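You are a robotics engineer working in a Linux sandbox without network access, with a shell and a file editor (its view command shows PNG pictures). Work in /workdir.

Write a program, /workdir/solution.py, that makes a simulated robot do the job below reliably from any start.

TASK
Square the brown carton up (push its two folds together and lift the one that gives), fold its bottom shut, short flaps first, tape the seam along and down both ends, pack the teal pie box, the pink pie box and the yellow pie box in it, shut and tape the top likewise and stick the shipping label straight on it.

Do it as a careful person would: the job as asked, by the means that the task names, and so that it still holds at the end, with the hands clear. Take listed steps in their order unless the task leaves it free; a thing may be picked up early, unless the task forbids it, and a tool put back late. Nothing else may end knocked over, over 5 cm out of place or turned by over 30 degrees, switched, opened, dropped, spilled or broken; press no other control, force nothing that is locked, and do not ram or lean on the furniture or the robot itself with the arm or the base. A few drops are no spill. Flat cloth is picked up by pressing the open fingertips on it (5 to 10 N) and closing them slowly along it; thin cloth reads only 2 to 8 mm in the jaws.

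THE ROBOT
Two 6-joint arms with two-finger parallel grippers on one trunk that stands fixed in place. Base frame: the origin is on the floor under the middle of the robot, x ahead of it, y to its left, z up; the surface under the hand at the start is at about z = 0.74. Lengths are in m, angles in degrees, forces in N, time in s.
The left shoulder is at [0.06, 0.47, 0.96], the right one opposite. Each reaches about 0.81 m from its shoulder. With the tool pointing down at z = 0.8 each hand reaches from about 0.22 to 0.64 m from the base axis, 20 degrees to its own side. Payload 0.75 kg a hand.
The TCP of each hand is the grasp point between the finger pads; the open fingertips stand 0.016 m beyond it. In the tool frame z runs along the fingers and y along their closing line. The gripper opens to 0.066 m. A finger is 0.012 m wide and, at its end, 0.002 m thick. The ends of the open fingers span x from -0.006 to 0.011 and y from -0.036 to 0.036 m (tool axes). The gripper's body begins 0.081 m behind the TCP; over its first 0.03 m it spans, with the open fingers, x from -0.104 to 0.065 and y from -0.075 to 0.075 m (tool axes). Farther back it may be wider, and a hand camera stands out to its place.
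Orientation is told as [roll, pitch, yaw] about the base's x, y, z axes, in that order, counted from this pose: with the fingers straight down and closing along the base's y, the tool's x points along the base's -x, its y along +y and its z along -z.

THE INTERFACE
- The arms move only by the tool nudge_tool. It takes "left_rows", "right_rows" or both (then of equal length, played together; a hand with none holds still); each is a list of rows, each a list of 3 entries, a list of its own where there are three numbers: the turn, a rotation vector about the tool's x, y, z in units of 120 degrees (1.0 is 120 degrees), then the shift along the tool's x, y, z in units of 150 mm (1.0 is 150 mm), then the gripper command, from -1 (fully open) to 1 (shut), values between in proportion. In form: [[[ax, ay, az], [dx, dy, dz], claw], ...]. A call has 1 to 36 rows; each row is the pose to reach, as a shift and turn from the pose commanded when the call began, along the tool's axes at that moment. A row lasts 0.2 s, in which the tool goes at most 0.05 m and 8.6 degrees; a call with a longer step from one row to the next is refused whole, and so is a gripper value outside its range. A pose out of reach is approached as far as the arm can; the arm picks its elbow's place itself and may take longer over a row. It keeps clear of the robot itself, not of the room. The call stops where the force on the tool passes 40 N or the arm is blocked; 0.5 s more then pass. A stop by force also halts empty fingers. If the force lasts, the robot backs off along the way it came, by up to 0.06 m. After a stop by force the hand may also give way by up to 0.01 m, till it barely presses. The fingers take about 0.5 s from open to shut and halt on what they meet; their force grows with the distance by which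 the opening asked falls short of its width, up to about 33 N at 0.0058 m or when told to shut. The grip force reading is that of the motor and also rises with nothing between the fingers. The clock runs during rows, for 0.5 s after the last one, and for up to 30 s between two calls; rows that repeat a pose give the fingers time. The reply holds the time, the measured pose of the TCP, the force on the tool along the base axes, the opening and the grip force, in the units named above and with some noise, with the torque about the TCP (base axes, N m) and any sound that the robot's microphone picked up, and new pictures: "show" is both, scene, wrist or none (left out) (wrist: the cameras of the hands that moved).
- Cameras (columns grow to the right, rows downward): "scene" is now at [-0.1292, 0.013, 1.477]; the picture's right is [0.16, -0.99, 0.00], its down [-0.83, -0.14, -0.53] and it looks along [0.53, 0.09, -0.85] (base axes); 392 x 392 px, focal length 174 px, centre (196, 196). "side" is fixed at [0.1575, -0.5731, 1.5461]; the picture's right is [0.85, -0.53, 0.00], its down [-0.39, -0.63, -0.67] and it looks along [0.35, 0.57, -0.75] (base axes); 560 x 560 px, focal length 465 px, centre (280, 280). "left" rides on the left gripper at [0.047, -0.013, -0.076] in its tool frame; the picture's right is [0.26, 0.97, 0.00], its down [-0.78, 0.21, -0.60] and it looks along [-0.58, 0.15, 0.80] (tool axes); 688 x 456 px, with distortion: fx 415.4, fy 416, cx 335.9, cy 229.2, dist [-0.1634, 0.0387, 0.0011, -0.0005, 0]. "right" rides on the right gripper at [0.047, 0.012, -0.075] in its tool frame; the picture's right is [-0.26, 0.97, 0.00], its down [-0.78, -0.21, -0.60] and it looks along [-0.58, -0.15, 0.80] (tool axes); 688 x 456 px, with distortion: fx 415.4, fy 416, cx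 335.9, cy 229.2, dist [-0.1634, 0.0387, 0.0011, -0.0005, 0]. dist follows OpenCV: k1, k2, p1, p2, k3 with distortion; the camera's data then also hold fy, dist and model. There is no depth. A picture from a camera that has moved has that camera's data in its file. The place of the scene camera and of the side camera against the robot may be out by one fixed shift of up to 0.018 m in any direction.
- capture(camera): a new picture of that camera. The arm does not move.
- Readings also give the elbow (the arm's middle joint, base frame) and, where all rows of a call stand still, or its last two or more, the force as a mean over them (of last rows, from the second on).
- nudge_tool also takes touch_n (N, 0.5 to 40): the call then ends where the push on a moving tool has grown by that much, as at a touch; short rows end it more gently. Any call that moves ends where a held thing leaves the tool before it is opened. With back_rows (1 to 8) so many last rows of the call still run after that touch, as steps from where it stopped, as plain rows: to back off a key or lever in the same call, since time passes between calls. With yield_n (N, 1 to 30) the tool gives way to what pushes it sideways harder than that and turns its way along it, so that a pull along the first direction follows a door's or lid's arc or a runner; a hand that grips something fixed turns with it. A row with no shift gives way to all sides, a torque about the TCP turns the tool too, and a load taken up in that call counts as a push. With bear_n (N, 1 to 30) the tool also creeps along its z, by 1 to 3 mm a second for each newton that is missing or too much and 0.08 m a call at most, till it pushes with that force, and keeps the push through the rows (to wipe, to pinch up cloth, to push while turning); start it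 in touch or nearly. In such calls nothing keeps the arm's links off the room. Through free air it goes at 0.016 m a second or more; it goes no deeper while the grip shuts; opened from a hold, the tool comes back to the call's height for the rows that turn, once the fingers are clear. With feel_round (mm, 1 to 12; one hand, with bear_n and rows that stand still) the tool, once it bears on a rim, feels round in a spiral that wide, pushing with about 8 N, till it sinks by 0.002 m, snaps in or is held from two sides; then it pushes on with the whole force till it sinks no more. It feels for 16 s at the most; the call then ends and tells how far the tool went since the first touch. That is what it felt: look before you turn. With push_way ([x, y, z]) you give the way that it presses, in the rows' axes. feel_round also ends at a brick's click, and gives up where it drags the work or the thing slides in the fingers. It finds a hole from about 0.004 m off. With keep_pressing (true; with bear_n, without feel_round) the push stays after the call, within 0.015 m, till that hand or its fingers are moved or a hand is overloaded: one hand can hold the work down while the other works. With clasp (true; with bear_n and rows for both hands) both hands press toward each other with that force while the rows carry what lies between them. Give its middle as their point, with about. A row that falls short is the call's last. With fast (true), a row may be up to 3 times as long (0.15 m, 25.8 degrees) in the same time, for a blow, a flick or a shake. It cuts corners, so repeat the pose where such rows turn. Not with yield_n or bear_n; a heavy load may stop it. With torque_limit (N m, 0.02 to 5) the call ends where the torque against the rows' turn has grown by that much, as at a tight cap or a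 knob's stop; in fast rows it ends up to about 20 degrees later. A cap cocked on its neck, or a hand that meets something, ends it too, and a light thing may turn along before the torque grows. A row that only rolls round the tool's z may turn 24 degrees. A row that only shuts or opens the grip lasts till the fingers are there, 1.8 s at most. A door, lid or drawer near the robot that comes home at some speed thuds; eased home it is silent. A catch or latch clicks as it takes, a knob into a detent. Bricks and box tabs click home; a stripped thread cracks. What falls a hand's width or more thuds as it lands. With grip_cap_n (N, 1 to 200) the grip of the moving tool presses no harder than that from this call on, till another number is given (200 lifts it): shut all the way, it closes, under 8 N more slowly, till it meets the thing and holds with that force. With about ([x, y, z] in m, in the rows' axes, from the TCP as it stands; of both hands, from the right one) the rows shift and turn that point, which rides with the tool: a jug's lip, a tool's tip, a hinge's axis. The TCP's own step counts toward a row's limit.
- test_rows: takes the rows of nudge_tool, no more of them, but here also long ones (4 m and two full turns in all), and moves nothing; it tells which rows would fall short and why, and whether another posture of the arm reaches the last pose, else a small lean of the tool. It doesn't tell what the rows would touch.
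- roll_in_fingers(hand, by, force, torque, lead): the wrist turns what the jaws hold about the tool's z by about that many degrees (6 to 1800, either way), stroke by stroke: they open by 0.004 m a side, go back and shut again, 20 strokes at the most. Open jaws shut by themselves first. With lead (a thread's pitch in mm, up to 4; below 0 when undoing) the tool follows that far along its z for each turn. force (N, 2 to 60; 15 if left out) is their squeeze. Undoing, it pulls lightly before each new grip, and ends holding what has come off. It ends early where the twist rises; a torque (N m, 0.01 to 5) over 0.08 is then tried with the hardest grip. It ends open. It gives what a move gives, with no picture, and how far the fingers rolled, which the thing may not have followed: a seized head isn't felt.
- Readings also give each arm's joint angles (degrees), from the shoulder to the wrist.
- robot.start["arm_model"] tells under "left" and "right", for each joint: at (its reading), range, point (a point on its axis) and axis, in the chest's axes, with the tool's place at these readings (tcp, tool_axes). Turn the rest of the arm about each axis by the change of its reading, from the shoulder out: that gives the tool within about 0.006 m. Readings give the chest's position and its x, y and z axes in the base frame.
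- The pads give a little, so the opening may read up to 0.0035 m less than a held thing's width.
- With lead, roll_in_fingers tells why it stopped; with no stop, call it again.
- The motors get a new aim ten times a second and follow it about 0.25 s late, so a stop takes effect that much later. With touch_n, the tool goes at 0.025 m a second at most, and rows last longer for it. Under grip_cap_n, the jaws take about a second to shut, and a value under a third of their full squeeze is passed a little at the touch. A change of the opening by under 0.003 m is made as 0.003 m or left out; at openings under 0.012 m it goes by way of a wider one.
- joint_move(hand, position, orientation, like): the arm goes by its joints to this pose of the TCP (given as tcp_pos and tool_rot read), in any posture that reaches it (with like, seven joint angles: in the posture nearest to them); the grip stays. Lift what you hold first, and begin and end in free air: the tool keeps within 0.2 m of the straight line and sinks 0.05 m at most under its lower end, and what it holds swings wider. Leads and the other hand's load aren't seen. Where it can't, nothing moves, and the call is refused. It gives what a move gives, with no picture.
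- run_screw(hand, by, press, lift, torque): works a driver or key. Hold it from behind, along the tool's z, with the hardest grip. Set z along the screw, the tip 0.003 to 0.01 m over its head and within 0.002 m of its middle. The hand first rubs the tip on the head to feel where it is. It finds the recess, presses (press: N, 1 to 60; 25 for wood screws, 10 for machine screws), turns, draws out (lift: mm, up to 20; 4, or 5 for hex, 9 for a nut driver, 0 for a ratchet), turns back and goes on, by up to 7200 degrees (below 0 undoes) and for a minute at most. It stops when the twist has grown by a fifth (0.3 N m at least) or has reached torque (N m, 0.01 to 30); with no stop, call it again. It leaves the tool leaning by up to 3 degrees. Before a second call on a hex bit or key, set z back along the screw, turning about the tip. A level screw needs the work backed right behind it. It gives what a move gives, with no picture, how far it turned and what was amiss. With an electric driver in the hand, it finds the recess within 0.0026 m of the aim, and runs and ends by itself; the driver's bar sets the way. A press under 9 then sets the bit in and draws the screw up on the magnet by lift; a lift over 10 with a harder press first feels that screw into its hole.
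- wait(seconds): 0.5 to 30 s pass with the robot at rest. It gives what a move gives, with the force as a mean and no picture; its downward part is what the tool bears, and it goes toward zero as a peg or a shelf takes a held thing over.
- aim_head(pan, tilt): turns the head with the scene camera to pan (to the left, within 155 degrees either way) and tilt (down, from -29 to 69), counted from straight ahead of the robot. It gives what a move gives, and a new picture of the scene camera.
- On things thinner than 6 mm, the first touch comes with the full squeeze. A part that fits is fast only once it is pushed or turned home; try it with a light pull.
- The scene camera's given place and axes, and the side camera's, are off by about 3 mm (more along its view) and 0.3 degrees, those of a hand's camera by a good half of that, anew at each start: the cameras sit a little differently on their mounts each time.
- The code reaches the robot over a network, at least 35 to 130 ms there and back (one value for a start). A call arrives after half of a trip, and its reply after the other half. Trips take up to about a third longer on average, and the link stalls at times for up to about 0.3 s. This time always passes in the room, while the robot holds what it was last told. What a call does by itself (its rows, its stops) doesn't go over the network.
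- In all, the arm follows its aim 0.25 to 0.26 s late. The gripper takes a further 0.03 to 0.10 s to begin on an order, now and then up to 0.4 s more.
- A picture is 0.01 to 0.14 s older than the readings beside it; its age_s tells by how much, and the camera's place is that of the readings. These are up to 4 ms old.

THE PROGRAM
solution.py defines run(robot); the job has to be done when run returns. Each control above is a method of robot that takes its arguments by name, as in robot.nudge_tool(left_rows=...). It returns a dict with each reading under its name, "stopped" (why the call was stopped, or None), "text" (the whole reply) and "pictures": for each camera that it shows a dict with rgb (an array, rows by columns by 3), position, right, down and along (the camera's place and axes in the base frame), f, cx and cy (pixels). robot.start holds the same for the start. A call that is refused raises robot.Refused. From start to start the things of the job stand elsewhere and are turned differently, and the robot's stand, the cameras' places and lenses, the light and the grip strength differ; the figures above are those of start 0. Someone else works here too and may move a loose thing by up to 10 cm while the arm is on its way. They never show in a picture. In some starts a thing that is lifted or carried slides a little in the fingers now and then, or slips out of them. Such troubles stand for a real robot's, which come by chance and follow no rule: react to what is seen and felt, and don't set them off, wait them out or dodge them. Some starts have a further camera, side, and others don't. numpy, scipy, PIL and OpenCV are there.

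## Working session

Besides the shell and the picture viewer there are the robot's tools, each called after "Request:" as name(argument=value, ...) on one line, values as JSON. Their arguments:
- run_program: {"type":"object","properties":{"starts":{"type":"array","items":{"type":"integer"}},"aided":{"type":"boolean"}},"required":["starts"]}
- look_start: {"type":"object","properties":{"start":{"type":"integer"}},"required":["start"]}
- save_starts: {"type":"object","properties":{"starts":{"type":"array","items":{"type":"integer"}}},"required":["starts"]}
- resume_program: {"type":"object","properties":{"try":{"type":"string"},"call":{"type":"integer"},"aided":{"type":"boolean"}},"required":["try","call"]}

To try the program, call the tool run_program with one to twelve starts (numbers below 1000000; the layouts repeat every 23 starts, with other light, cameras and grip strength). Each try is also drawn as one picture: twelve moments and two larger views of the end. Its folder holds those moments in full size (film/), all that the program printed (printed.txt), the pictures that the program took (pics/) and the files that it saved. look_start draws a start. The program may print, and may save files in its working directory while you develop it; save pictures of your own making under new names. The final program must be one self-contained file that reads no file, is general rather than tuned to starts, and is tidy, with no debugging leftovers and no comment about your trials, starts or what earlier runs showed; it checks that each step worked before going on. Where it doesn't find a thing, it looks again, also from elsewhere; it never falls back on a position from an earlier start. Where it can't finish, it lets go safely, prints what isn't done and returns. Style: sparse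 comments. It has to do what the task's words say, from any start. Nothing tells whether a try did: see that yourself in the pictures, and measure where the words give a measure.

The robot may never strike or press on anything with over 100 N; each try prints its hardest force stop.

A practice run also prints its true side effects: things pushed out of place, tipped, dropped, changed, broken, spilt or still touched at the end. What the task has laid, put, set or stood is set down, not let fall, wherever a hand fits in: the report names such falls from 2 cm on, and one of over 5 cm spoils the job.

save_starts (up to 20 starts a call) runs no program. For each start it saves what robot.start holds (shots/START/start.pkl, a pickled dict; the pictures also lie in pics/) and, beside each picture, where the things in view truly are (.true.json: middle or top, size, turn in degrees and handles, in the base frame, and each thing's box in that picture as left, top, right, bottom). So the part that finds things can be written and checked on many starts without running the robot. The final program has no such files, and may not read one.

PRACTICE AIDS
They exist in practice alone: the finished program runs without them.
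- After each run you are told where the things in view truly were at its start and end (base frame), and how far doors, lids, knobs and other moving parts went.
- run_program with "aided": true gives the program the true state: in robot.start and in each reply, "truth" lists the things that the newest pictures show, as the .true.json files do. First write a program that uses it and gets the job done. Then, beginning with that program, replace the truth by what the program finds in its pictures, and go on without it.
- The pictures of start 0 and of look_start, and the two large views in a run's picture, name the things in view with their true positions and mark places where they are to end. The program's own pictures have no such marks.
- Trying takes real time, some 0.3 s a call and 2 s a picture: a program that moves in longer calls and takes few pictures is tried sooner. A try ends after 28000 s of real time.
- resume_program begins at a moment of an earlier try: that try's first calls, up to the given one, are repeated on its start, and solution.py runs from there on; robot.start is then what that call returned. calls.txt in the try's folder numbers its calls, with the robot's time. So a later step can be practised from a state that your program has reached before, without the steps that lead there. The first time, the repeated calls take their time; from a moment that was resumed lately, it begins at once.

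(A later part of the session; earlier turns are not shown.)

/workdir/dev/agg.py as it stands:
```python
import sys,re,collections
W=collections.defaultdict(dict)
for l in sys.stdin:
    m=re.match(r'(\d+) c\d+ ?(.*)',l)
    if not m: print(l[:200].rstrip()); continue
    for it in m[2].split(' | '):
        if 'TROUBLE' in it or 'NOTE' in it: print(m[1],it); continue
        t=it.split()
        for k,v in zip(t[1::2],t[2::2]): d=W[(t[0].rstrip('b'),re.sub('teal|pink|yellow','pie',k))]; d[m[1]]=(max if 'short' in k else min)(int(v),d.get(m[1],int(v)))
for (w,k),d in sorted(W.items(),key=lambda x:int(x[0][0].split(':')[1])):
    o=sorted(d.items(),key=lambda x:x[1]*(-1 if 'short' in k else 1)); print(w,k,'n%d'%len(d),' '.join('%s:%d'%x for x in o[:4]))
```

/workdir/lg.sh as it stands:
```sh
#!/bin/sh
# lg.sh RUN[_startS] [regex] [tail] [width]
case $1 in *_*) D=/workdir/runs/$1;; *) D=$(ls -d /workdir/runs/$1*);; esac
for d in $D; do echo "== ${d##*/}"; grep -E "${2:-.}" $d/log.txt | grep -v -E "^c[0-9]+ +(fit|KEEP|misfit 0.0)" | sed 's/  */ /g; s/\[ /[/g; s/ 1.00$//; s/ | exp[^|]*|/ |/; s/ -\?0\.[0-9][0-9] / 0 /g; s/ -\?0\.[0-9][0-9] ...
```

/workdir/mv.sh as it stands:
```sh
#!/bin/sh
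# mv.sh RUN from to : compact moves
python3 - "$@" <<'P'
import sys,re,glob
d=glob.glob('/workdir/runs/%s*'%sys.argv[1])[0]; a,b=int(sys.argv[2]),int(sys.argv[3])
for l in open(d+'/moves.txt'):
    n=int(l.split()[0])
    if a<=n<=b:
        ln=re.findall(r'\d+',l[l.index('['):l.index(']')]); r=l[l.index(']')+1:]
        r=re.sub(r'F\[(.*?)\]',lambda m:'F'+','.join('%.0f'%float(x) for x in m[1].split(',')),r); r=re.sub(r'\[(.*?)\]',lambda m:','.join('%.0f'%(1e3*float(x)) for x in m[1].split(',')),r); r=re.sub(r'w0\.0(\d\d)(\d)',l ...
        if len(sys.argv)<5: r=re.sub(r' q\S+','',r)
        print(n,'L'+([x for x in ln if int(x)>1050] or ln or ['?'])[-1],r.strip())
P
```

```bash
cd /workdir && cat src/j_tape.py src/m_main.py
```

```text
# ---------------------------------------------------------------- taping

ROLLER = 0.012


class Grip:
    """How the gun sits in the right hand: the fingers' pitch, and the TCP's place along and over the handle."""

    def __init__(self, pitch=42, along=-0.184, over=-0.006):
        self.values = pitch, along, over
        self.R, self.p = from_rpy((0, -pitch, 0)) @ about(Z, 180), np.array([along, 0.033, over])

    def parts(self, aim):
        axes = aim.R @ self.R.T
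        return gun_parts(aim.p - axes @ self.p, axes.T)

    def load(self, hand):
        outline = np.concatenate([*gun_parts(ZERO, np.eye(3)), box((-ROLLER, ROLLER), (-ROLLER, 0.03), (-0.026, 0.026))])
        hand.carry(4.5, (outline - self.p) @ self.R, ([-0.13, 0.045, 0] - self.p) @ self.R, -self.p @ self.R)

    def rolling(self, carton, along, height, lean, F=ZERO):
        """The roller's middle over the seam, with the handle leaning ahead."""
        forward, ahead = -Z * cos(lean) - carton.a * sin(lean), carton.a * cos(lean) - Z * sin(lean)
        axes = np.column_stack([forward, -ahead, -carton.far])
        return Aim(carton.at(along, 0, height) + axes @ self.p, axes @ self.R, 0, F)


def on_handle(gun, roll, lean, along=-0.183, over=-0.007):
    axes = about(Z, gun[2])
    R = axes @ about(X, roll) @ from_rpy((0, -lean, 0)) @ about(Z, 180)
    return Aim(np.r_[gun[:2], GUN_LEVEL] + axes @ [along, 0.033, over], R, 0.04)


def handle_tilts(bot, gun):
    """The fingers' tilts across and along the handle that keep the wrist off its limits and its straight posture."""
    def merit(tilts):
        aim = on_handle(gun, *tilts)
        ease = bot.right.ease([aim.back(by) for by in (0.08, 0.04, 0)] + [aim.up(by) for by in (0.04, 0.08, 0.12)])
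        return min(ease, 0.2) - 0.008 * tilts[0] + 0.006 * tilts[1]

    return max(((roll, lean) for roll in (-12, -6, 0, 6, 12) for lean in (25, 20, 15)), key=merit)


def holds_gun(bot):
    return bot.right.w == 0 and 0.017 < bot.right.width < 0.032


def take_gun(bot):
    for _ in range(3):
        find_gun(bot)
        tilts = handle_tilts(bot, bot.gun)
        aim = on_handle(bot.gun, *tilts)
        bot.travel('right', aim.back(0.1).opened(0.066), [aim.back(0.05), aim, aim.up(0.04), aim.up(0.08), aim.up(0.12)])
        closer = fit(lying_gun, bot.gun, (0.006, 0.006, 2), [bot.view('right')], BROWN, (0.012, 0.006, 0.003))
        if closer.match > 0.4:
            bot.gun = closer.values
            break
    else:
        raise Trouble('the tape gun was not seen from close by')
    aim = on_handle(bot.gun, *tilts)
    bot.go(right=aim.back(0.05))
    bot.go(step=0.015, hold=1, right=aim)
    bot.settle('right', within=0.002)
    bot.grip('right', 0, 4, grip_cap_n=200)
    need(holds_gun(bot), 'the fingers missed the handle of the tape gun')
    if bot.gun_home is None:
        bot.gun_home = bot.gun
    del bot.things['gun']
    Grip().load(bot.right)
    bot.go(step=0.012, hold=2, right=bot.right.aim.up(0.12))


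def measure_grip(bot):
    """The gun swings in the fingers as it is lifted; the cameras tell where it has come to rest."""
    views = [bot.view('right'), bot.view('scene')]
    views[0].hidden *= 0
    found = fit(lambda values: Grip(*values).parts(bot.right.now), Grip().values, (8, 0.008, 0.006), views, RED,
                (0.03, 0.015, 0.008, 0.004, 0.002))
    need(found.match > 0.35 and 22 < found.values[0] < 66, 'the tape gun sits badly in the fingers')
    return Grip(*found.values)


def return_gun(bot, grip=Grip()):
    """Lays the gun where it was taken from; it comes down nose first and levels itself in the fingers."""
    hand, home = bot.right, bot.gun_home
    if not holds_gun(bot):
        return bot.release('right')
    roll, lean = handle_tilts(bot, home)
    aim = on_handle(home, roll, lean + 3, *grip.values[1:]).opened(0)
    bot.travel('right', aim.up(0.13), [aim.up(0.08), aim.up(0.04), aim, aim.back(0.04), aim.back(0.08)])
    bot.go(step=0.02, right=aim.up(0.1))
    hand.weight = 2
    bot.go(step=0.008, right=aim.up(0.02))
    hand.carry()
    bot.go(step=0.005, hold=1, right=aim.up(0.003))
    bot.grip('right', 0.04)
    bot.go(right=hand.aim.back(0.08))
    bot.gun, bot.gun_home, bot.things['gun'] = home, None, gun_blocks(home)


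def fetch_gun(bot, tries=3):
    """Brings the gun over the carton while the left hand stays where it is; returns how it sits in the fingers."""
    course = [Grip().rolling(bot.carton, *key)
              for key in ((-0.14, 0.035, -15), (-0.12, -0.05, -15), (0, 0.015, 10), (0.12, -0.05, 60))]
    try:
        take_gun(bot)
        bot.travel('right', course[0], course)
        bot.settle('right', limit=0.03)
        return measure_grip(bot)
    except Trouble as trouble:
        return_gun(bot)
        need(tries > 1, str(trouble))
        return fetch_gun(bot, tries - 1)


def steadying(carton, down=0.0):
    return tip(carton.at(0.03, 0.058, 0.005), leaning(48, carton.yaw + 102, True), 0.05, -down * Z)


def run_tape(bot, grip):
    """Rolls up one end, along the seam and down the other end; the corners are rounded in the air."""
    carton = bot.carton
    wall, top = LONG / 2 + BOARD + ROLLER, BOARD / 2 + ROLLER

    def roller(along, height, lean, F=ZERO):
        return grip.rolling(carton, along, height, lean, F)

    bot.go(right=roller(-wall - 0.02, 0.035, -15))
    bot.go(right=roller(-wall - 0.014, -0.056, -15))
    bot.settle('right', limit=0.03)
    [inward] = bot.touch(right=roller(-wall, -0.056, -15, 3 * carton.a))
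    bot.go(step=0.005, right=roller(-wall, -0.008, -15, 3 * carton.a).moved(inward))
    bot.go(hold=1, right=roller(-wall - 0.006, -0.008, -15))
    bot.go(step=0.008, right=roller(-wall - 0.006, top + 0.014, -15))
    bot.go(step=0.008, right=roller(-0.097, top + 0.012, -15))
    bot.settle('right', limit=0.03)
    [down] = bot.touch(right=roller(-0.097, top, -15, -5 * Z))
    force = 0.4 * carton.a - 5.3 * Z
    bot.go(step=0.006, right=roller(-0.06, top, -15, force).moved(down))
    bot.go(step=0.006, turn=3, right=roller(0, top, 10, force).moved(down))
    bot.withdraw(0.015, left=0.015 * Z)
    bot.go(left=steadying(carton).up(0.03))
    bot.go(left=steadying(carton))
    bot.go(hold=1, left=steadying(carton, 8))
    bot.go(step=0.006, hold=1, right=roller(0.098, top, 10, force).moved(down))
    bot.go(right=roller(0.1, top + 0.008, 10).moved(down))
    bot.go(step=0.008, turn=5, right=roller(wall + 0.014, top + 0.006, 58).moved(down))
    bot.go(step=0.008, right=roller(wall + 0.013, -0.01, 60).moved(down))
    bot.settle('right', limit=0.03)
    [inward] = bot.touch(right=roller(wall, -0.011, 60, -3 * carton.a).moved(down))
    bot.go(step=0.005, hold=1, right=roller(wall, -0.053, 60, -3 * carton.a - 0.5 * Z).moved(down + inward))
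    bot.go(right=roller(wall + 0.004, -0.053, 60).moved(down))
    away = (0.004, -0.053, 60), (0.015, -0.056, 55), (0.03, -0.056, 40), (0.055, -0.04, 30), (0.07, 0, 25), (0.07, 0.04, 25), (0.04, 0.09, 20)
    bot.follow(right=sweep_of(lambda out, *rest: roller(wall + out, *rest), away, 0.01, 3))
    bot.withdraw(0.03, left=0.02 * Z)
    bot.go(left=bot.left.aim.moved(0.06 * Z + 0.12 * heading(carton.yaw - 60)), right=roller(0.05, 0.13, 10))


def taped(bot):
    """Looks whether the tape holds the flaps and runs along the whole seam and down both ends."""
    views = look(bot, *HANDS)
    carton = bot.carton
    if not carton.shut:
        return False
    bot.face('right', carton.at(-LONG / 2, 0, -0.03), 0.25, 70, 32)
    views.append(bot.view('right'))
    spots = [(carton.at(along, 0, BOARD / 2), Z) for along in np.linspace(-0.093, 0.093, 19)]
    spots += [(carton.at(end * (LONG / 2 + BOARD), 0, -down), end * carton.a)
              for end in (-1, 1) for down in (0.014, 0.032, 0.05)]
    return all(any(view.stripe(TAPE, *spot, carton.far) for view in views) for spot in spots)


def shut_and_tape(bot):
    if not bot.carton.shut:
        shut_long_flaps(bot)
    elif taped(bot):
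        return
    else:
        hold_flaps(bot)
        look(bot, 'right')
    grip = fetch_gun(bot)
    grip.load(bot.right)
    try:
        still_there(bot)
        run_tape(bot, grip)
    finally:
        return_gun(bot, grip)
    need(taped(bot), 'the tape is not complete')


# ---------------------------------------------------------------- the job

def retreat(bot):
    for name in HANDS:
        bot.release(name)


def attempt(bot, steps, tries=5):
    """Runs the steps, which skip what is already done; after trouble it looks afresh and starts over."""
    for count in range(tries):
        try:
            if count and bot.gun is not None:
                look(bot, *HANDS)
            for step in steps:
                step(bot)
            return True
        except Trouble as trouble:
            print('Trouble: %s.' % trouble)
            retreat(bot)
    return False


def phases():
    return {'find the things': [calibrate, find_things],
            'square the carton up, shut and tape its bottom':
                [square_up, turn_over, fold_bottom_shorts, bring_to_work, shut_and_tape],
            'stand the carton on its bottom': [turn_back],
            'pack the pie boxes': [pack_pies],
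            'shut and tape the top': [ready_top, fold_top_shorts, bring_to_work, shut_and_tape],
            'stick the label on': [bring_to_work, stick_label]}


def work(bot, undone):
    for what, steps in list(undone.items()):
        if not attempt(bot, steps):
            break
        del undone[what]
    for name in HANDS:
        with suppress(Trouble):
            bot.travel(name, AWAY[name])
    print('Not done: %s.' % '; '.join(undone) if undone else 'The carton is packed, taped and labelled.')


def run(robot):
    work(Bot(robot), phases())
```

```bash
cd /workdir && ./mv.sh 076_start19 278 288 q; echo; ./mv.sh 076_start19 298 307 q; echo; ./mv.sh 076_start19 340 350 q; echo; ./mv.sh 076_start20 252 260 q; ./mv.sh 076_start20 274 279 q; grep -n "joint_move" runs/076_start19/calls.txt | tail -8 | cut -c1-260;  ./mv.sh 076_start15 248 254 q
```

```text
278 L473 r 471,-533,767 F-5,1,7 w23 q-8,25,127,111,-3,52
279 L1825 r 477,-541,896 F1,-0,-11 w22 q-8,5,123,169,-21,-8
280 L1076 r 453,-535,955 F1,-1,-10 w22 q-7,-6,123,172,-32,-11
281 L1076 r 584,-518,1068 F-8,-1,-4 w22 q-3,1,108,146,-10,-18
283 L1076 r 567,-520,1130 F1,-1,-10 w22 q-3,-5,103,161,-19,-34
284 L1076 r 469,-542,893 F2,1,-1 w22 q-8,4,126,171,-19,-10
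286 L1846 r 476,-541,875 F1,-0,0 w22 q-8,7,127,167,-12,-6
287 L1848 r 464,-535,788 F-2,0,3 w22 q-8,20,130,127,-1,36
288 L1850 r 463,-537,768 F-2,-3,4 w22 q-8,24,129,66,-3,97

298 L473 r 463,-543,764 F-6,1,4 w23 q-11,25,125,19,6,144
299 L1825 r 467,-545,889 F1,-1,-12 w22 q-11,6,121,4,28,159
300 L1076 r 445,-541,949 F1,0,-10 w22 q-12,-4,120,3,39,160
301 L1076 r 583,-222,1129 F-15,-3,-10 w22 q12,29,49,45,77,-43
302 L1863 r 583,-225,1119 F-3,-1,-5 w22 q12,29,50,44,78,-43
303 L1863 r 585,-225,1129 F7,0,-5 w22 q12,29,48,44,77,-42
304 L1863 r 583,-225,1126 F17,3,0 w22 q12,29,49,44,78,-42

340 L1028 l 400,-35,932 F6,-6,8 w50 q43,43,62,49,64,-86
341 L1029 l 401,-34,949 F2,-2,-4 w50 q43,42,59,47,66,-83
342 L1030 l 401,-33,979 F2,-1,-4 w50 q43,40,56,46,70,-79
343 L1911 l 401,84,1040 F9,-6,1 w50 q32,22,75,47,76,-87 r 360,-88,1234 F-7,-8,-13 w22 q54,6,58,-5,77,-10
344 L1076 r 281,-186,1353 F1,1,-9 w22 q55,-1,36,-5,104,-11
345 L1076 r 513,-286,1389 F10,3,1 w22 q16,-9,86,106,16,-15
349 L1076 l 330,69,1136 F-7,10,-8 w66 q54,25,40,4,106,-26
350 L1076 r 324,-264,1155 F-4,-3,-5 w66 q35,-3,75,5,107,-43

252 L473 r 464,-478,770 F-4,-0,7 w23 q5,24,128,102,-12,76
253 L1825 r 466,-483,894 F4,0,-9 w22 q4,4,124,151,-27,24
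254 L1076 r 418,-484,1014 F2,0,-8 w22 q6,-15,121,161,-50,12
255 L1076 r 595,-427,1178 F-7,-2,-5 w22 q8,-2,100,124,-12,-4
257 L1076 r 575,-429,1241 F3,-1,-8 w22 q9,-6,93,148,-20,-29
258 L1076 r 436,-482,955 F8,0,-6 w22 q6,-8,126,156,-37,18
259 L1076 r 461,-480,893 F-1,1,-1 w22 q5,3,127,147,-25,27
274 L473 r 461,-487,770 F-6,2,8 w23 q5,24,128,-79,15,-100
275 L1825 r 462,-488,893 F0,1,-11 w22 q5,4,124,-32,30,-151
276 L1076 r 582,-218,1124 F-14,-3,-10 w22 q13,28,51,41,75,-40
277 L1863 r 585,-222,1115 F1,-0,-1 w22 q13,29,50,40,76,-40
165:165 264.4 s joint_move
273:273 436.5 s joint_move
284:284 454.2 s joint_move
290:290 465.3 s joint_move
349:349 582.3 s joint_move
354:354 590.8 s joint_move
359:359 594.7 s joint_move
366:366 605.3 s joint_move
248 L1076 r 489,-498,967 F8,-2,-1 w66 q-9,-5,134,114,12,13
251 L1816 r 367,-559,812 F-5,2,2 w40 q-12,5,147,93,-7,69
252 L1817 r 397,-572,802 F3,0,4 w40 q-13,12,143,43,-9,117
253 L1040 r 396,-571,802 F3,-1,0 w52 q-13,12,143,45,-9,115
254 L1040 r 368,-560,841 F7,-2,-3 w52 q-11,-1,148,111,-8,50
```

```bash
cd /workdir && grep -E "^c(2[6-9][0-9]|3[0-9][0-9]|4[0-2][0-9]) " runs/076_start15/log.txt | grep -E "touch|TEXT|taped|look|FIT rs" | sed 's/  */ /g' | cut -c1-130 | tr '\n' ';' | sed "s/TEXT \['heard: //g; s/'\]//g"; echo; cat dry.sh; sed -n '1,200p' dev/dryhooks.py | cut -c1-220
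```

```text
c269 FIT rs [35.1687 -0.1878 -0.0079] sd [0.4607 0.0009 0.0006] m0.71 n 84 0.0s;c276 touch {'r': 5.1};c277 rip, rip;c284 rip;c284 touch {'r': 0.8};c285 rip;c286 rip, rip, rip, rip;c290 rip;c292 rip;c293 rip, rip, rip;c298 touch {'r': 24.2};c301 snap;c320 look shut_tape s0.51,0.82 | exp 399 -111 148 87 90 90 89 89 | got 439 -141 150 87 88 90 89 89 | true 438 -141 149 87 89 88 90;c322 taped False;c329 look shut_tape s0.77 | exp 439 -141 150 87 88 90 89 89 | got 439 -141 150 87 88 90 89 89 | true 438 -141 149 87 89 88 90 90 1;c348 look bring_to_work s0.87 | exp 397 -114 150 87 88 90 89 89 | got 396 -110 151 87 88 90 89 89 | true 395 -110 150 87 89 88 90 ;c353 look shut_tape s0.87 | exp 396 -110 151 87 88 90 89 89 | got 397 -111 151 87 88 90 89 89 | true 395 -110 150 87 89 88 90 90 1;c355 taped False;c363 look shut_tape s0.91 | exp 397 -111 151 87 90 90 90 90 | got 395 -111 150 87 90 90 89 89 | true 395 -110 150 87 89 89 90 90 1;c377 FIT rs [38.497 -0.1852 -0.008 ] sd [0.4683 0.0009 0.0005] m0.68 n 82 0.1s;c382 touch {'r': 5.4};c383 rip, rip;c390 rip;c390 touch {'r': -1.4};c391 rip;c392 rip, rip, rip;c399 rip, rip, rip;c406 rip;c406 touch {'r': 5.7};c407 rip;c409 snap;c427 look shut_tape s0.88 | exp 395 -111 150 87 90 90 89 89 | got 397 -111 151 87 90 90 89 89 | true 395 -110 151 87 89 89 90 90 1;c429 taped True;
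#!/bin/sh
cd /workdir; (python3 dev/dry2.py $(seq 0 2 22) > /tmp/d0.txt 2>&1 & python3 dev/dry2.py $(seq 1 2 22) > /tmp/d1.txt 2>&1; wait); cat /tmp/d0.txt /tmp/d1.txt | grep -v "^The carton" | python3 dev/agg.py
import traceback
BOT=[None]; WORST={}
_init=Bot.__init__
def __init__(s,r): _init(s,r); BOT[0]=s
Bot.__init__=__init__
View.balance=lambda s,w:None
def table_white(v): return 1
def table_edge(v): return LAY['edge']
def fit(shape,guess,spread,*a,**k): return Fit(np.array(guess,float),np.array(spread)*0.1,1.0,200)
def misfit(*a): return 0
shifted=misfit
def scan_flaps(v,c,e): return c
import os
if os.environ.get('PITCH'):
    def measure_grip(bot): return Grip(float(os.environ['PITCH']))
def find(view,kind,*a):
    if kind is FLAT: t=TT['brown carton'][0]; return np.r_[t['centre'][:2],t['yaw']]
    if kind.tint is PAPER: C=BOT[0].carton; return np.r_[C.at(.057,.035)[:2],C.yaw-180] if LAID else None
    if kind is GUN: return LAY['gun']
    if kind is LABEL: t=TT['shipping label'][0]; return np.r_[np.array(t['centre'][:2])-heading(t['yaw']+90)[:2]*0.057,t['yaw']+90]
    P=sorted(TT['pie box'],key=lambda t:norm(t['centre'][:2]-LAY['pies']['teal'][:2])); t=P[list(PIES.values()).index(kind)]; return np.r_[t['centre'][:2],t['yaw']%180]
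def dry_width(h):
    if h.w: return h.w
    n=[f.name for f in traceback.extract_stack()]
    return 0.022 if 'take_gun' in n or h.weight>1.5 else 0.047 if 'pack_pie' in n else 0.0023
def touch(s,depth=0,**aims):
    s.go(**aims); return [ZERO]*len(aims)
Bot.touch=touch
def dry_text(): return ''
def _where():
    fs=[f for f in traceback.extract_stack() if f.filename=='solution.py']; tr=any(f.name=='travel' for f in fs)
    fs=[f for f in fs if f.name not in('go','follow','swing','jump','settle','grip','attempt','wrapped','travel','face','touch','withdraw','pinch','let_go','play','dab','_short')]
    if fs[-1].name=='run' and len(fs)>1: fs.pop()
    return ('T/' if tr else '')+'%s:%d%s'%(fs[-1].name[:9],fs[-1].lineno,'b' if TAG[0].endswith('2') else '')
def _check(bot,paths):
    w=_where(); n=max(map(len,paths.values())); first=True
    def bad(k,v,lim):
        if v<lim: WORST.setdefault(w,{})[k]=min(WORST.get(w,{}).get(k,9),v)
    for i in sorted({*range(0,n,2),n-1}):
        B={}
        for name,h in bot.hands.items():
            q,wd,_=paths[name][min(i,len(paths[name])-1)] if name in paths else (h.q,None,0); old=h.w; h.w=old if wd is None else wd; ld=h.load; h.load=ld[:0]; B[name]=h.balls(q); h.w=old; h.load=ld
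            if name not in paths: continue
            bad(name[0]+'lim%d'%(h.arm.room(q).argmin()+1),h.arm.room(q).min(),0.08); bad(name[0]+'sing',abs(q[4]),0.1)
            for k,t in bot.things.items(): bad(name[0]+':'+k,clearance(B[name],t),-0.006 if k=='table' else 0.004)
            if bot.carton and (w.startswith('T/') or 'pie' in w or 'take_lab' in w) and i: bad(name[0]+':carton',clearance(B[name],bot.carton.parts()),0.008 if w[0]=='T' else 0.002)
        (a,r),(b,s)=B.values(); bad('arms',(np.linalg.norm(a[::2,None]-b[::2],axis=-1)-r[::2,None]-s[::2]).min(),0.02)
_run=Mover.run; _jump=Mover.jump
def _r(s,paths,**o): _check(s,paths); _run(s,paths,**o)
def _j(s,h,q):
    ok=WORST.copy(); _check(s,{h.name:[(v,None,0) for v in np.linspace(h.q,q,16)]}); WORST.get(_where(),{}).pop(h.name[0]+'sing',0); _jump(s,h,q)
Mover.run=_r; Mover.jump=_j
def dry_report(): return [k+' '+' '.join('%s %.0f'%(a,b*1e3) for a,b in v.items()) for k,v in WORST.items() if v]

def _short(h,aims):
    w=_where()
    for a in aims:
        d=norm(h.arm.pose(h.arm.solve(a.p,a.R,h.q)[0])[0]-a.p)
        if d>0.0015: WORST.setdefault(w,{})[h.name[0]+'short']=max(WORST.get(w,{}).get(h.name[0]+'short',0),d)
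_follow=Mover.follow; _travel=Bot.travel
def follow(s,options=None,**paths):
    for n,p in paths.items(): _short(s.hands[n],p)
    _follow(s,options,**paths)
def travel(s,name,aim,then=()): _short(s.hands[name],[aim]); _travel(s,name,aim,then)
Mover.follow=follow; Bot.travel=travel

View.stripe=lambda *a:True
DONE=[]
_pack_pie=pack_pie
def pack_pie(bot,c): _pack_pie(bot,c); DONE.append(PIE_TINTS[c])
View.area=lambda s,t,p: float(t in DONE)
LAID=[]
_lay=lay_label
def lay_label(*a): _lay(*a); LAID.append(1)
```

```bash
cd /workdir && ./mv.sh 076_start15 276 303 | cut -c1-90; echo; ./mv.sh 076_start15 392 410| cut -c1-90
```

```text
276 L1023 r 563,-197,1030 F17,0,-4 w22
277 L1887 r 561,-196,1074 F6,-2,-10 w22
278 L1888 r 574,-205,1073 F-10,-3,-7 w22
279 L1889 r 577,-205,1111 F-8,-1,-9 w22
280 L1890 r 549,-187,1110 F14,4,-1 w22
281 L1891 r 551,-188,1108 F-12,-3,-8 w22
282 L1891 r 549,-188,1102 F0,0,-1 w22
283 L1891 r 549,-189,1104 F13,4,-2 w22
284 L1023 r 551,-191,1090 F7,2,7 w22
285 L1894 r 517,-170,1091 F12,3,6 w22
286 L1895 r 396,-95,1121 F6,5,7 w22
287 L1028 l 354,-84,950 F1,-2,-5 w34
288 L1029 l 353,-85,988 F-0,-1,-4 w34
289 L1030 l 353,-84,1005 F2,-4,-3 w34
290 L1897 l 412,-35,998 F12,-11,1 w50
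291 L1898 l 413,-36,971 F1,-1,3 w50
292 L1899 l 411,-33,944 F-5,4,2 w50
293 L1900 r 311,-44,1124 F1,0,2 w22
294 L1901 r 309,-42,1137 F1,2,-9 w22
295 L1902 r 151,53,1080 F2,-9,-5 w22
296 L1903 r 148,54,1043 F1,2,-2 w22
297 L1904 r 146,54,1036 F-1,0,-1 w22
298 L1023 r 182,43,1042 F-2,12,-6 w22
299 L1906 r 198,33,996 F-1,2,-0 w22
300 L1907 r 153,50,996 F2,-8,-3 w22
301 L1909 r 232,4,1207 F-0,2,-8 w22
302 L1028 l 412,-36,949 F7,-5,-2 w50
303 L1029 l 412,-36,988 F0,-1,-5 w50

392 L1895 r 396,-97,1119 F6,5,6 w22
393 L1028 l 342,-79,934 F0,-3,2 w34
394 L1029 l 342,-79,952 F0,-2,-4 w34
395 L1030 l 342,-79,966 F1,-1,-5 w34
396 L1897 l 400,-32,964 F10,-10,-1 w50
397 L1898 l 400,-33,937 F1,-1,4 w50
398 L1899 l 400,-33,936 F-1,1,17 w50
399 L1900 r 308,-48,1122 F4,5,3 w22
400 L1901 r 307,-48,1136 F2,2,-10 w22
401 L1902 r 144,44,1081 F2,-9,-5 w22
402 L1903 r 143,45,1045 F-1,0,-2 w22
403 L1904 r 140,45,1036 F1,-2,-1 w22
404 L1904 r 138,46,1038 F-0,2,-10 w22
405 L1904 r 140,46,1037 F-2,12,-6 w22
406 L1023 r 157,39,1042 F-7,14,-5 w22
407 L1906 r 158,38,996 F-5,2,-0 w22
408 L1907 r 149,40,995 F1,-8,-3 w22
409 L1909 r 225,-2,1204 F0,3,-9 w22
410 L1028 l 399,-33,937 F2,-2,4 w50
```

```bash
cd /workdir && grep -E "^c([4-9][0-9]|1[0-2][0-9]) " runs/076_start17/log.txt | grep -E "touch|look|TROUBLE" | sed 's/  */ /g' | cut -c1-120; ./mv.sh 076_start17 78 84 q | cut -c1-100;  ./mv.sh 076_start17 126 133 q| cut -c1-100; grep -E "look" runs/076_start4/log.txt | sed 's/  */ /g' | cut -c1-120;  ./mv.sh 076_start4 60 65 q| cut -c1-100; echo; ./lg.sh 076_start10 'look|touch' 7 130;  ./mv.sh 076_start10 92 108 | cut -c1-100
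```

```text
c62 touch {'l': 0.9, 'r': -0.9}
c73 look square_up s0.94 | exp 470 -105 -90 2 | got 470 -102 -91 2 | true 470 -99 -91 2 1.00
c82 touch {'l': -64.6, 'r': -37.4}
c83 TROUBLE square_up a hand met something on its way [1437, 1371]
c96 look square_up s0.94 | exp 470 -102 -91 2 | got 470 -102 -91 2 | true 470 -100 -91 2 1.00
c105 touch {'l': -65.8, 'r': -36.1}
c106 TROUBLE square_up a hand met something on its way [1437, 1371]
c119 look square_up s0.94 | exp 470 -102 -91 2 | got 470 -101 -91 2 | true 470 -100 -91 2 1.00
c128 touch {'l': 3.0, 'r': -2.9}
78 L1076 l 286,-87,852 F-2,11,2 w0 q82,50,65,124,-62,11
79 L1076 r 424,-385,852 F1,-0,3 w60 q-8,23,113,47,66,-42
81 L1367 l 296,-90,824 F-3,12,2 w0 q81,54,64,122,-60,12 r 423,-369,812 F2,-1,3 w60 q-5,29,114,51,61,
82 L1023 l 296,-91,824 F-2,11,3 w0 q81,54,64,122,-60,12 r 422,-368,808 F-1,-0,3 w60 q-5,30,114,51,61
83 L1369 l 299,-90,900 F1,0,-5 w0 q81,47,61,126,-65,4 r 417,-367,847 F-1,2,-4 w60 q-5,24,114,48,65,-
127 L1367 l 311,-90,780 F-2,11,4 w0 q79,59,61,121,-57,14 r 424,-360,793 F2,-1,2 w60 q-4,32,113,53,59
128 L1023 l 310,-90,756 F-5,13,11 w0 q80,63,60,120,-56,16 r 425,-360,775 F-14,-2,28 w58 q-4,35,113,5
129 L1369 l 312,-92,762 F2,-13,-6 w0 q79,62,60,120,-56,15 r 424,-359,776 F6,1,-2 w59 q-4,35,113,55,5
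130 L1372 l 317,-93,762 F-2,12,4 w0 q79,62,59,120,-56,15
131 L1372 l 323,-92,763 F-2,10,4 w0 q78,62,58,120,-56,14
132 L1372 l 328,-93,763 F-4,12,4 w0 q78,63,58,121,-56,13
133 L1373 l 330,-92,759 F-4,6,18 w0 q77,63,58,120,-55,14
c78 look square_up s0.94 | exp 463 -69 -86 2 | got 463 -70 -86 2 | true 463 -68 -86 2 1.00
c101 look square_up s0.94 | exp 463 -70 -86 2 | got 463 -70 -86 2 | true 463 -68 -86 2 1.00
60 L1076 l 283,-84,846 F-2,14,2 w0 q82,54,57,128,-70,8
61 L1076 r 386,-361,851 F1,0,2 w60 q-4,19,120,48,64,-48
63 L1367 l 296,-82,823 F-1,6,3 w0 q81,57,57,128,-68,10 r 383,-346,811 F-0,0,3 w60 q-2,25,121,53,58,-
64 L1023 l 296,-82,823 F-2,7,3 w0 q81,57,57,128,-68,10 r 382,-345,809 F-2,-0,2 w60 q-2,26,121,53,58,
65 L1369 l 296,-84,900 F0,0,-6 w0 q81,51,53,130,-75,1 r 378,-346,848 F4,0,-5 w60 q-2,19,122,50,63,-4

== 076_start10
c62 touch {'l': 0.2, 'r': 1.2}
c74 look square_up s0.94 | got 467 -78 -90 2 | true 468 -75 -90 2
c83 touch {'l': 1.5, 'r': 1.6}
c110 look square_up s-0.61,-0.44,-0.87,-0.68,-0.56,-0.49,-0.54 | got 467 -78 -90 56 | true 427 -49 -223 49 0.37
c117 look square_up s-0.71,-0.62,-0.86,-0.70,-0.56,-0.48,-0.54 | got 467 -78 -90 56 | true 426 -48 -224 50 0.38
c124 look square_up s-0.66,-0.55,-0.80,-0.66,-0.55,-0.47,-0.50 | got 467 -78 -90 56 | true 424 -47 -225 50 0.38
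92 L1371 l 329,-91,757 F2,-15,-8 w0
93 L1372 l 334,-91,758 F-1,4,2 w0
94 L1373 l 337,-90,755 F-7,12,20 w0
95 L1375 r 403,-317,774 F-4,-3,3 w60
96 L1377 r 404,-311,806 F5,-4,-7 w61
97 L1377 r 403,-279,855 F1,-2,-7 w60
98 L1377 r 406,-103,885 F-6,-8,5 w60
99 L1377 r 403,-258,873 F2,0,4 w60
100 L1028 l 338,-91,756 F-2,7,3 w0 r 402,-259,873 F-0,0,2 w60
101 L1029 l 332,-91,762 F4,-15,-9 w0 r 402,-308,873 F7,1,-4 w60
102 L1030 l 331,-89,832 F4,-12,-6 w0 r 401,-308,944 F1,1,-4 w60
103 L1076 l 320,-69,893 F4,-14,-5 w0
104 L1076 l 351,-201,1070 F0,-3,-4 w0
106 L1076 l 389,58,1071 F1,-1,-5 w66
107 L1076 r 384,-257,1094 F1,0,-3 w66
```

```bash
cd /workdir && cat src/i_fold.py
```

```text
# ---------------------------------------------------------------- folding the flaps

WORK = 0.397, -0.114, 150
FOLDED = 30
CLASP_LEVEL = TABLE + 0.088


def flap_pinch(carton, side, angle=0, along=0.0, lean=0, flip=-1, F=ZERO):
    """The jaws round a long flap: side is 1 for the far one and -1 for the near one."""
    edge, normal = flap_axes(carton.far * side, angle)
    hinge = carton.at(along - side * SHORT / 2 * cos(carton.corner), side * SHORT / 2 * sin(carton.corner))
    R = frame(-edge * cos(lean) - carton.a * sin(lean), flip * side * normal)
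    return Aim(hinge + edge * 0.055 + normal * BOARD / 2, R, 0, F)


def short_push(carton, end, angle, far, lean, side, gap=0.0, force=0.0, radius=None):
    """The shut fingers on the outside of a short flap: end is 1 for the left one and -1 for the right one."""
    out = carton.a * end
    edge, normal = flap_axes(out, angle)
    radius = radius or np.interp(angle, (50, 100, 135), (0.064, 0.045, 0.035))
    hinge = carton.at(end * LONG / 2 - far * cos(carton.corner), far, -0.004)
    R = about(-carton.a, side) @ leaning(np.interp(angle, (0, 60, 130), lean), bearing(-out), flip=-end)
    return tip(hinge + edge * radius + normal * (BOARD + 0.002 + gap), R, 0, -normal * force)


def squared_about(carton, side):
    """The carton with right corners and its far or near wall left in place."""
    return carton.like(*carton.at(-side * SHORT / 2 * cos(carton.corner))[:2], carton.yaw, 90)


def slide(bot, goal, side=-1, along=0.0, via=()):
    """Drags the standing carton by a long flap to the goal (x, y, yaw)."""
    carton = bot.carton
    angle = carton.flaps[FAR if side > 0 else NEAR]

    def held(*place):
        return flap_pinch(carton.like(*place), side, angle, along)

    path = sweep_of(held, [carton.values[:3], *via, goal], 0.012, 4)
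    pinch(bot, 'right', held(*carton.values[:3]), path)
    bot.follow(right=path)
    bot.settle('right', within=0.002, limit=0.03)
    bot.carton = carton.like(*goal)
    let_go(bot, 'right')
    look(bot, *HANDS)


def near_to(carton, goal, within=(0.01, 0.01, 5)):
    return (abs(np.subtract(carton.values[:3], goal)) < within).all()


def fold_left_short(bot):
    """The right hand holds the far wall while the left one squares the corners and folds the left flap."""
    carton = bot.carton
    square = squared_about(carton, 1)
    pinch(bot, 'right', flap_pinch(carton, 1, carton.flaps[FAR], -0.05, -16))
    hold = bot.right.aim

    def push(angle, far=0.058, **how):
        return short_push(square, 1, angle, far, (35, 28, 16), 24, **how)

    start = push(0, -0.055, gap=0.02 + SHORT * max(0, cos(carton.corner)), radius=0.01)
    bot.travel('left', start.up(0.1), [push(angle) for angle in range(0, 140, 20)])
    bot.go(left=start)
    bot.go(step=0.008, hold=1, left=push(0, -0.055, gap=-0.003, force=0.5, radius=0.01))
    bot.go(left=push(0, -0.055, gap=0.025, radius=0.01))
    bot.go(left=push(0, gap=0.025))
    bot.settle('left')
    bot.go(step=0.008, left=push(0))
    angles = np.arange(2, 137, 4)
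    bot.follow(left=[push(angle, force=2) for angle in angles],
               right=[hold.pushing(square.a * np.interp(angle, (0, 10, 100, 130), (0, 2, 2, 0))) for angle in angles])
    bot.follow(left=[push(angle) for angle in range(130, 45, -8)], right=[hold])
    bot.carton = square.with_flaps(left=66)
    bot.withdraw(0.04, left=0.04 * square.a - 0.02 * square.far + 0.04 * Z)
    let_go(bot, 'right')
    look(bot, *HANDS)


def fold_right_short(bot):
    """The left hand holds the near wall while the right one folds the right flap."""
    carton = bot.carton
    pinch(bot, 'left', flap_pinch(carton, -1, carton.flaps[NEAR], 0.065, 30, 1))
    hold = bot.left.aim

    def push(angle, **how):
        return short_push(carton, -1, angle, np.interp(angle, (70, 115), (-0.035, 0.015)), (30, 25, 16),
                          np.interp(angle, (70, 120), (0, 12)), **how)

    bot.travel('right', push(0, gap=0.03).up(0.05), [push(angle) for angle in range(0, 130, 20)])
    bot.go(right=push(0, gap=0.03))
    bot.go(step=0.008, right=push(0))
    angles = np.arange(4, 122, 4)
    bot.follow(right=[push(angle, force=min(4, 1 + angle / 4)) for angle in angles],
               left=[hold.pushing(-carton.a * np.interp(angle, (0, 30, 60, 100), (1, 4.5, 4, 0))) for angle in angles])
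    bot.follow(right=[push(angle) for angle in range(116, 40, -8)], left=[hold])
    bot.carton = carton.with_flaps(right=53)
    bot.withdraw(right=ZERO)
    let_go(bot, 'left')
    look(bot, *HANDS)


def fold_bottom_shorts(bot):
    for flap, fold in ((LEFT, fold_left_short), (RIGHT, fold_right_short)):
        if bot.carton.flaps[flap] < FOLDED:
            bot.carton = bot.carton.facing(90)
            if not near_to(bot.carton, upturned(bot), (0.025, 0.025, 12)):
                slide(bot, upturned(bot))
            fold(bot)
            need(bot.carton.flaps[flap] >= FOLDED, 'a short flap did not stay folded')


def fold_top_shorts(bot):
    """Both hands fold the short flaps at once, so that their pushes cancel."""
    carton = bot.carton
    if min(carton.flaps[LEFT], carton.flaps[RIGHT]) >= FOLDED:
        return

    def push(angle, **how):
        sides = {'left': (1, np.interp(angle, (60, 120), (0, 10))), 'right': (-1, np.interp(angle, (60, 120), (20, 10)))}
        return {name: short_push(carton, end, angle, 0, (28, 25, 18), side, **how) for name, (end, side) in sides.items()}

    def play(steps):
        bot.follow(**{name: [step[name] for step in steps] for name in HANDS})

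    for name, aim in push(0, gap=0.025).items():
        bot.travel(name, aim.up(0.05), [push(angle)[name] for angle in range(0, 140, 20)])
    still_there(bot)
    bot.go(**push(0, gap=0.025))
    bot.go(step=0.008, **push(0))
    play([push(angle, force=min(3, 1 + angle / 4)) for angle in range(2, 132, 4)])
    play([push(angle) for angle in range(126, 50, -8)])
    bot.carton = carton.with_flaps(left=66, right=66)
    bot.withdraw(0.08, left=ZERO, right=ZERO)
    look(bot, *HANDS)
    need(min(bot.carton.flaps[LEFT], bot.carton.flaps[RIGHT]) >= FOLDED, 'the short flaps did not stay folded')


def clasp(x, y, z, line, turn, dip, gap=0.0, force=5.0):
    """Both open grippers astride opposite upright edges; line runs from the right hand to the left one."""
    spun = about(heading(line), turn)
    aims = []
    for side in (1, -1):
        out = heading(line) * side
        R = frame(-out * cos(dip) - spun[:, 2] * sin(dip), -spun @ heading(line + 90))
        corner = (-0.004 if R[:, 0] @ out > 0 else 0.006) * min(1, abs(dip) / 9)
        aims.append(tip(np.array([x, y, z]) + out * (0.105 + gap), R, 0.066, -out * force, x=corner))
    return tuple(aims)


def between_hands(bot, keys, result):
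    """Clasps the carton where it stands, carries it through the keys and lets go."""
    carton = bot.carton
    keys = [(carton.x, carton.y, CLASP_LEVEL, carton.yaw - 28, 0, 33), *keys]
    paths = dict(zip(HANDS, zip(*sweep_of(clasp, keys, 0.01, 4))))

    def both(key, gap=0.0, force=0.0):
        return dict(zip(HANDS, clasp(*key, gap, force)))

    for name, aim in both(keys[0], 0.02).items():
        bot.travel(name, aim.up(0.13), paths[name])
    still_there(bot)
    bot.go(**both(keys[0], 0.02))
    bot.go(step=0.015, **both(keys[0], 0.006))
    bot.settle(*HANDS)
    bot.left.firm = bot.right.firm = True
    try:
        bot.go(hold=2, **both(keys[0], force=5))
        bot.follow(**paths)
        bot.go(hold=1, **both(keys[-1]))
    finally:
        bot.left.firm = bot.right.firm = False
    bot.carton = result
    bot.go(**both(keys[-1], 0.05))
    bot.withdraw(0.11, left=ZERO, right=ZERO)
    look(bot, *HANDS, also=[carton])


def bring_to_work(bot):
    """Puts the carton where it is shut, taped and labelled."""
    for _ in range(3):
        carton = bot.carton = bot.carton.facing(WORK[2] - 20)
        folded = max(carton.flaps[FAR], carton.flaps[NEAR]) > FOLDED
        if near_to(carton, WORK, (0.016, 0.016, 7) if folded else (0.01, 0.01, 5)):
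            return
        if folded:
            between_hands(bot, [(*WORK[:2], CLASP_LEVEL, WORK[2] - 28, 0, 33)], carton.like(*WORK))
        else:
            slide(bot, WORK)
    need(near_to(bot.carton, WORK, (0.02, 0.02, 8)), 'the carton could not be slid into place')


def near_sweep(carton, angle, gap=0.0, force=0.0):
    """One finger of the left hand on the near flap; once that is shut, the other one rests on the far flap."""
    w = 0.034
    edge, normal = flap_axes(-carton.far, angle)
    spot = carton.at(0.05, w / 2 - SHORT / 2, 0.004) + edge * (SHORT - w) / 2 + normal * (BOARD + gap)
    return tip(spot, leaning(45, carton.yaw + 180, True, -1), w, -normal * force)


def hold_flaps(bot):
    """The left hand sweeps the near flap shut and stays on both long flaps."""
    carton = bot.carton
    near = min(carton.flaps[NEAR], 89)
    start = near_sweep(carton, near, 0.016)
    bot.travel('left', start.up(0.04), [near_sweep(carton, angle) for angle in range(0, 91, 15)])
    bot.go(step=0.015, left=start)
    bot.settle('left', within=0.003)
    bot.go(step=0.006, left=near_sweep(carton, near))
    bot.follow(left=[near_sweep(carton, near + (90 - near) * share, force=np.interp(share, (0, 0.33, 1), (1, 4, 7)))
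                     for share in np.linspace(0, 1, 18)])
    bot.go(hold=1, left=near_sweep(carton, 90, force=9))
    bot.carton = carton.with_flaps(90, 90, 90, 90)


def shut_long_flaps(bot):
    """Ends with the left hand holding both long flaps down."""
    carton = bot.carton
    far, near = carton.flaps[FAR], carton.flaps[NEAR]

    def twist(angle, down=0.0):
        return flap_pinch(carton, 1, angle, 0.09, 50, F=-down * Z)

    def across_shorts(height, far=0.015, down=0.0):
        R = about(-carton.a, 20) @ leaning(46.5, carton.yaw)
        return tip(carton.at(0.055, far, height), R, 0, -down * Z, x=0.006)

    def on_far_flap(angle, down=0.0):
        height = BOARD + 0.002 + (SHORT / 2 - 0.02) * cos(angle) / sin(angle)
        return tip(carton.at(-0.04, 0.02, height), leaning(25, carton.yaw, True), 0, -down * Z)

    pinch(bot, 'left', twist(far), [twist(angle) for angle in range(0, 80, 10)])
    if far < 30:
        bot.travel('right', across_shorts(0.13))
        bot.go(right=across_shorts(0.05))
        bot.go(step=0.008, hold=1, right=across_shorts(-0.005, down=10))
        bot.follow(left=[twist(angle, 2) for angle in np.linspace(far, 40, 9)])
        bot.go(right=across_shorts(0.02, 0.005))
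        bot.go(right=across_shorts(0.11, 0))
    bot.follow(left=[twist(angle, 4) for angle in np.linspace(max(far, 40), 70, 7)])
    bot.carton = carton.with_flaps(70, near, 88, 88)
    bot.travel('right', on_far_flap(70).up(0.09))
    bot.go(right=on_far_flap(70).up(0.012))
    bot.go(step=0.005, right=on_far_flap(70, 4))
    bot.go(hold=1, left=twist(70).opened(0.008))
    bot.go(step=0.015, left=twist(70).opened(0.008).back(0.045).moved(0.014 * carton.a))
    bot.go(step=0.004, hold=1, right=on_far_flap(90, 10))
    need(bot.right.tip[2] < carton.top[2] + 0.017, 'the far flap did not shut')
    bot.go(left=bot.left.aim.up(0.09))
    bot.carton = carton.with_flaps(90, near, 89, 89)
    look(bot, 'left')
    hold_flaps(bot)
    bot.withdraw(0.03, right=0.02 * Z)
    bot.go(right=bot.right.aim.moved(0.07 * Z + 0.08 * heading(carton.yaw + 130)))
    look(bot, 'right')
    need(bot.carton.shut, 'the flaps did not shut')
```

```bash
cd /workdir && ./lg.sh 076_start20 'look|touch|on top|find|FIT' 14 150; cat src/l_label.py;  ./mv.sh 076_start20 660 712 | cut -c1-60 | paste - - 
```

```text
== 076_start20
c667 touch {'r': -1.8}
c670 touch {'r': -1.9}
c683 look stick_label s0.62 | got 362 -85 158 93 88 88 89 89 | true 362 -86 158 93 90 90 90 90
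c683 find label 320 -27 -23 m1.00 | err None
c683 on top 4 37 -1 | true 4 37 -1
c687 touch {'r': -1.7}
c690 touch {'r': -1.8}
c693 touch {'r': -1.7}
c696 touch {'r': -1.7}
c699 touch {'r': -1.7}
c702 touch {'r': -1.6}
c709 look stick_label s0.59,0.59,-0.15,-0.37,0.26,0.59,0.33,0.59,0.59 | got 363 -86 158 92 88 88 89 89 | true 362 -86 158 93 90 90 90 90
c709 find label 320 -27 -23 m1.00 | err None
c709 on top 5 38 -1 | true 5 38 -1
# ---------------------------------------------------------------- the label

LABEL_OFF = 0.035


def label_hold(spot, yaw, skew, droop, w=0.0):
    """The jaws over and under the label's free end; skew turns the hand aside from the label's length."""
    return tip(spot, about(Z, yaw) @ about(Y, droop) @ leaning(70, skew, flip=-1), w)


def take_label(bot):
    """Lifts the label off its feeder by its free end; returns the skew of the hold."""
    find_label(bot)
    hand, yaw = bot.left, bot.label[2]

    def taking(skew, into, height=0.0, w=0.0):
        return label_hold(np.r_[bot.label[:2], LABEL_LEVEL + height] + heading(yaw) * into, yaw, skew, 0, w)

    def merit(skew):
        postures = [hand.posture(taking(skew, into)) for into in (-0.04, 0.014)]
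        free = min(clearance(hand.balls(q), bot.carton.parts()) for q in postures)
        return min(hand.arm.room(postures[1]).min(), 0.12) + 10 * min(free, 0.015)

    skew = max((0, -8, 8, -16, -24), key=merit)
    at = partial(taking, skew)
    bot.travel('left', at(-0.04, 0.06, 0.03), [at(0), label_hold(bot.carton.top, bot.carton.yaw + 180, skew, 8)])
    bot.go(left=at(-0.03, 0, 0.03))
    bot.go(step=0.01, left=at(0.014, 0, 0.03))
    bot.settle('left')
    bot.grip('left', 0, 3, grip_cap_n=200)
    bot.follow(left=sweep_of(at, [(0.014, 0), (0.016, 0.015), (0.014, 0.04), (0.005, 0.08), (-0.05, 0.15)], 0.008))
    return skew


def dab(bot, along, far):
    """Presses two fingertips on the label; wiping would drag the carton."""
    def fingers(height, down=0.0):
        return tip(bot.carton.at(along, far, height), leaning(35, bot.carton.yaw, True), 0.04, -down * Z)

    if norm(bot.right.aim.p - fingers(0.022).p) > 0.03:
        bot.travel('right', fingers(0.05))
    bot.go(right=fingers(0.018))
    bot.touch(right=fingers(0.004, 4))
    bot.go(right=fingers(0.018))


def lay_label(bot, skew):
    """Lays the label along the far flap, hanging end first, and lets go once that end is pressed on."""
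    def laying(along, height, w=0.0):
        return label_hold(bot.carton.at(along, LABEL_OFF, height), bot.carton.yaw + 180, skew, 8, w)

    aside = bot.left.aim
    bot.left.carry(0, box((-0.038, 0.038), (-0.035, 0.035), (0, 0.115)))
    for _ in range(3):
        look(bot, 'right')
        bot.travel('left', laying(0.03, 0.12))
        with suppress(Trouble):
            still_there(bot)
            break
        bot.travel('left', aside)
    bot.left.carry()
    keys = [(0.022, 0.09), (0.024, 0.068), (0.034, 0.045), (0.041, 0.025), (0.043, 0.009)]
    bot.go(left=laying(*keys[0]))
    bot.settle('left')
    bot.follow(left=sweep_of(laying, keys, 0.006))
    for along in (-0.04, -0.015):
        dab(bot, along, LABEL_OFF)
    bot.go(hold=1, left=laying(0.043, 0.011, 0.006))
    bot.go(step=0.008, left=laying(0.085, 0.012, 0.006))
    bot.go(left=laying(0.15, 0.08, 0.03), right=bot.right.aim.up(0.04))


def label_on_top(bot):
    """The label's middle (along, far) and its turn on the carton, or None."""
    views = look(bot, *HANDS)
    carton = bot.carton
    ahead = int(carton.yaw) - 180
    kind = Kind('label', lambda values: label_parts((*values, carton.top[2] + BOARD / 2)), PAPER, range(ahead - 30, ahead + 31, 10))
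    place = find(views[1], kind, carton.top, 0.11)
    if place is None:
        return None
    middle = np.r_[place[:2], 0] + heading(place[2]) * LABEL_LENGTH / 2 - carton.top
    return middle @ carton.a, middle @ carton.far, nearest(place[2] - carton.yaw, 0, 180)


def stick_label(bot):
    place = label_on_top(bot)
    if place is None:
        lay_label(bot, take_label(bot))
        place = label_on_top(bot)
    need(place is not None, 'the label is not on the carton')
    bot.travel('left', AWAY['left'])
    for along in np.linspace(-0.047, 0.047, 6):
        dab(bot, place[0] + along, min(place[1], 0.045))
    bot.go(right=bot.right.aim.up(0.04))
    place = label_on_top(bot)
    need(place is not None and abs(place[2]) < 8, 'the label is not straight')


660 L2191 l 375,-57,945 F-2,6,2 w0	661 L2192 l 375,-57,942 F-3,8,3 w0
662 L2192 l 372,-58,942 F0,1,-5 w0	663 L2192 l 372,-57,941 F4,-10,-4 w0
664 L2193 l 356,-48,866 F0,-1,5 w0	665 L1076 r 449,-107,904 F-13,-9,-1 w40
666 L2170 r 448,-108,873 F2,2,2 w40	667 L1023 r 449,-109,858 F-6,-6,15 w39
668 L2172 r 450,-108,871 F4,2,-4 w40	669 L2170 r 424,-93,871 F14,11,-1 w40
670 L1023 r 425,-93,858 F1,-2,16 w40	671 L2172 r 426,-93,870 F3,2,-4 w40
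672 L2196 l 355,-47,864 F2,-4,-5 w6	673 L2197 l 319,-27,865 F3,-9,-5 w6
674 L2198 l 260,6,931 F1,-7,-4 w30 r 426,-93,909 F2,2,-5 w40	675 L1076 r 327,-264,1078 F7,5,4 w66
676 L1076 l 252,28,990 F0,-8,-2 w30	677 L1076 l 224,-106,1090 F-2,6,1 w30
679 L1076 l 304,82,1142 F-5,9,-8 w30	680 L1076 l 330,40,1084 F-8,11,-6 w66
684 L1076 l 359,447,1080 F7,-0,3 w66	685 L1076 r 424,-72,903 F-11,-8,-1 w40
686 L2170 r 424,-73,872 F14,12,-0 w40	687 L1023 r 424,-74,858 F-2,-2,16 w40
688 L2172 r 425,-73,872 F2,1,-4 w40	689 L2170 r 403,-66,870 F15,13,-2 w40
690 L1023 r 405,-67,858 F6,3,17 w39	691 L2172 r 404,-65,871 F3,3,-4 w40
692 L2170 r 385,-59,871 F5,5,-3 w40	693 L1023 r 386,-60,858 F-8,-8,16 w40
694 L2172 r 388,-58,868 F2,2,-4 w40	695 L2170 r 370,-53,870 F12,11,-2 w40
696 L1023 r 370,-54,858 F-4,-5,14 w40	697 L2172 r 370,-53,873 F5,4,-4 w40
698 L2170 r 353,-47,870 F12,11,-3 w40	699 L1023 r 354,-47,858 F0,-1,16 w40
700 L2172 r 352,-47,870 F2,2,-5 w40	701 L2170 r 333,-40,870 F10,12,-3 w40
702 L1023 r 334,-40,857 F5,2,17 w40	703 L2172 r 335,-40,870 F1,2,-4 w40
704 L2223 r 335,-40,910 F1,3,-4 w40	705 L1076 r 310,-243,1078 F6,5,3 w66
706 L1076 l 302,64,1083 F-6,8,-5 w66	710 L1076 l 359,446,1080 F8,-0,3 w66
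711 L1076 r 358,-455,1079 F7,1,3 w66	
```

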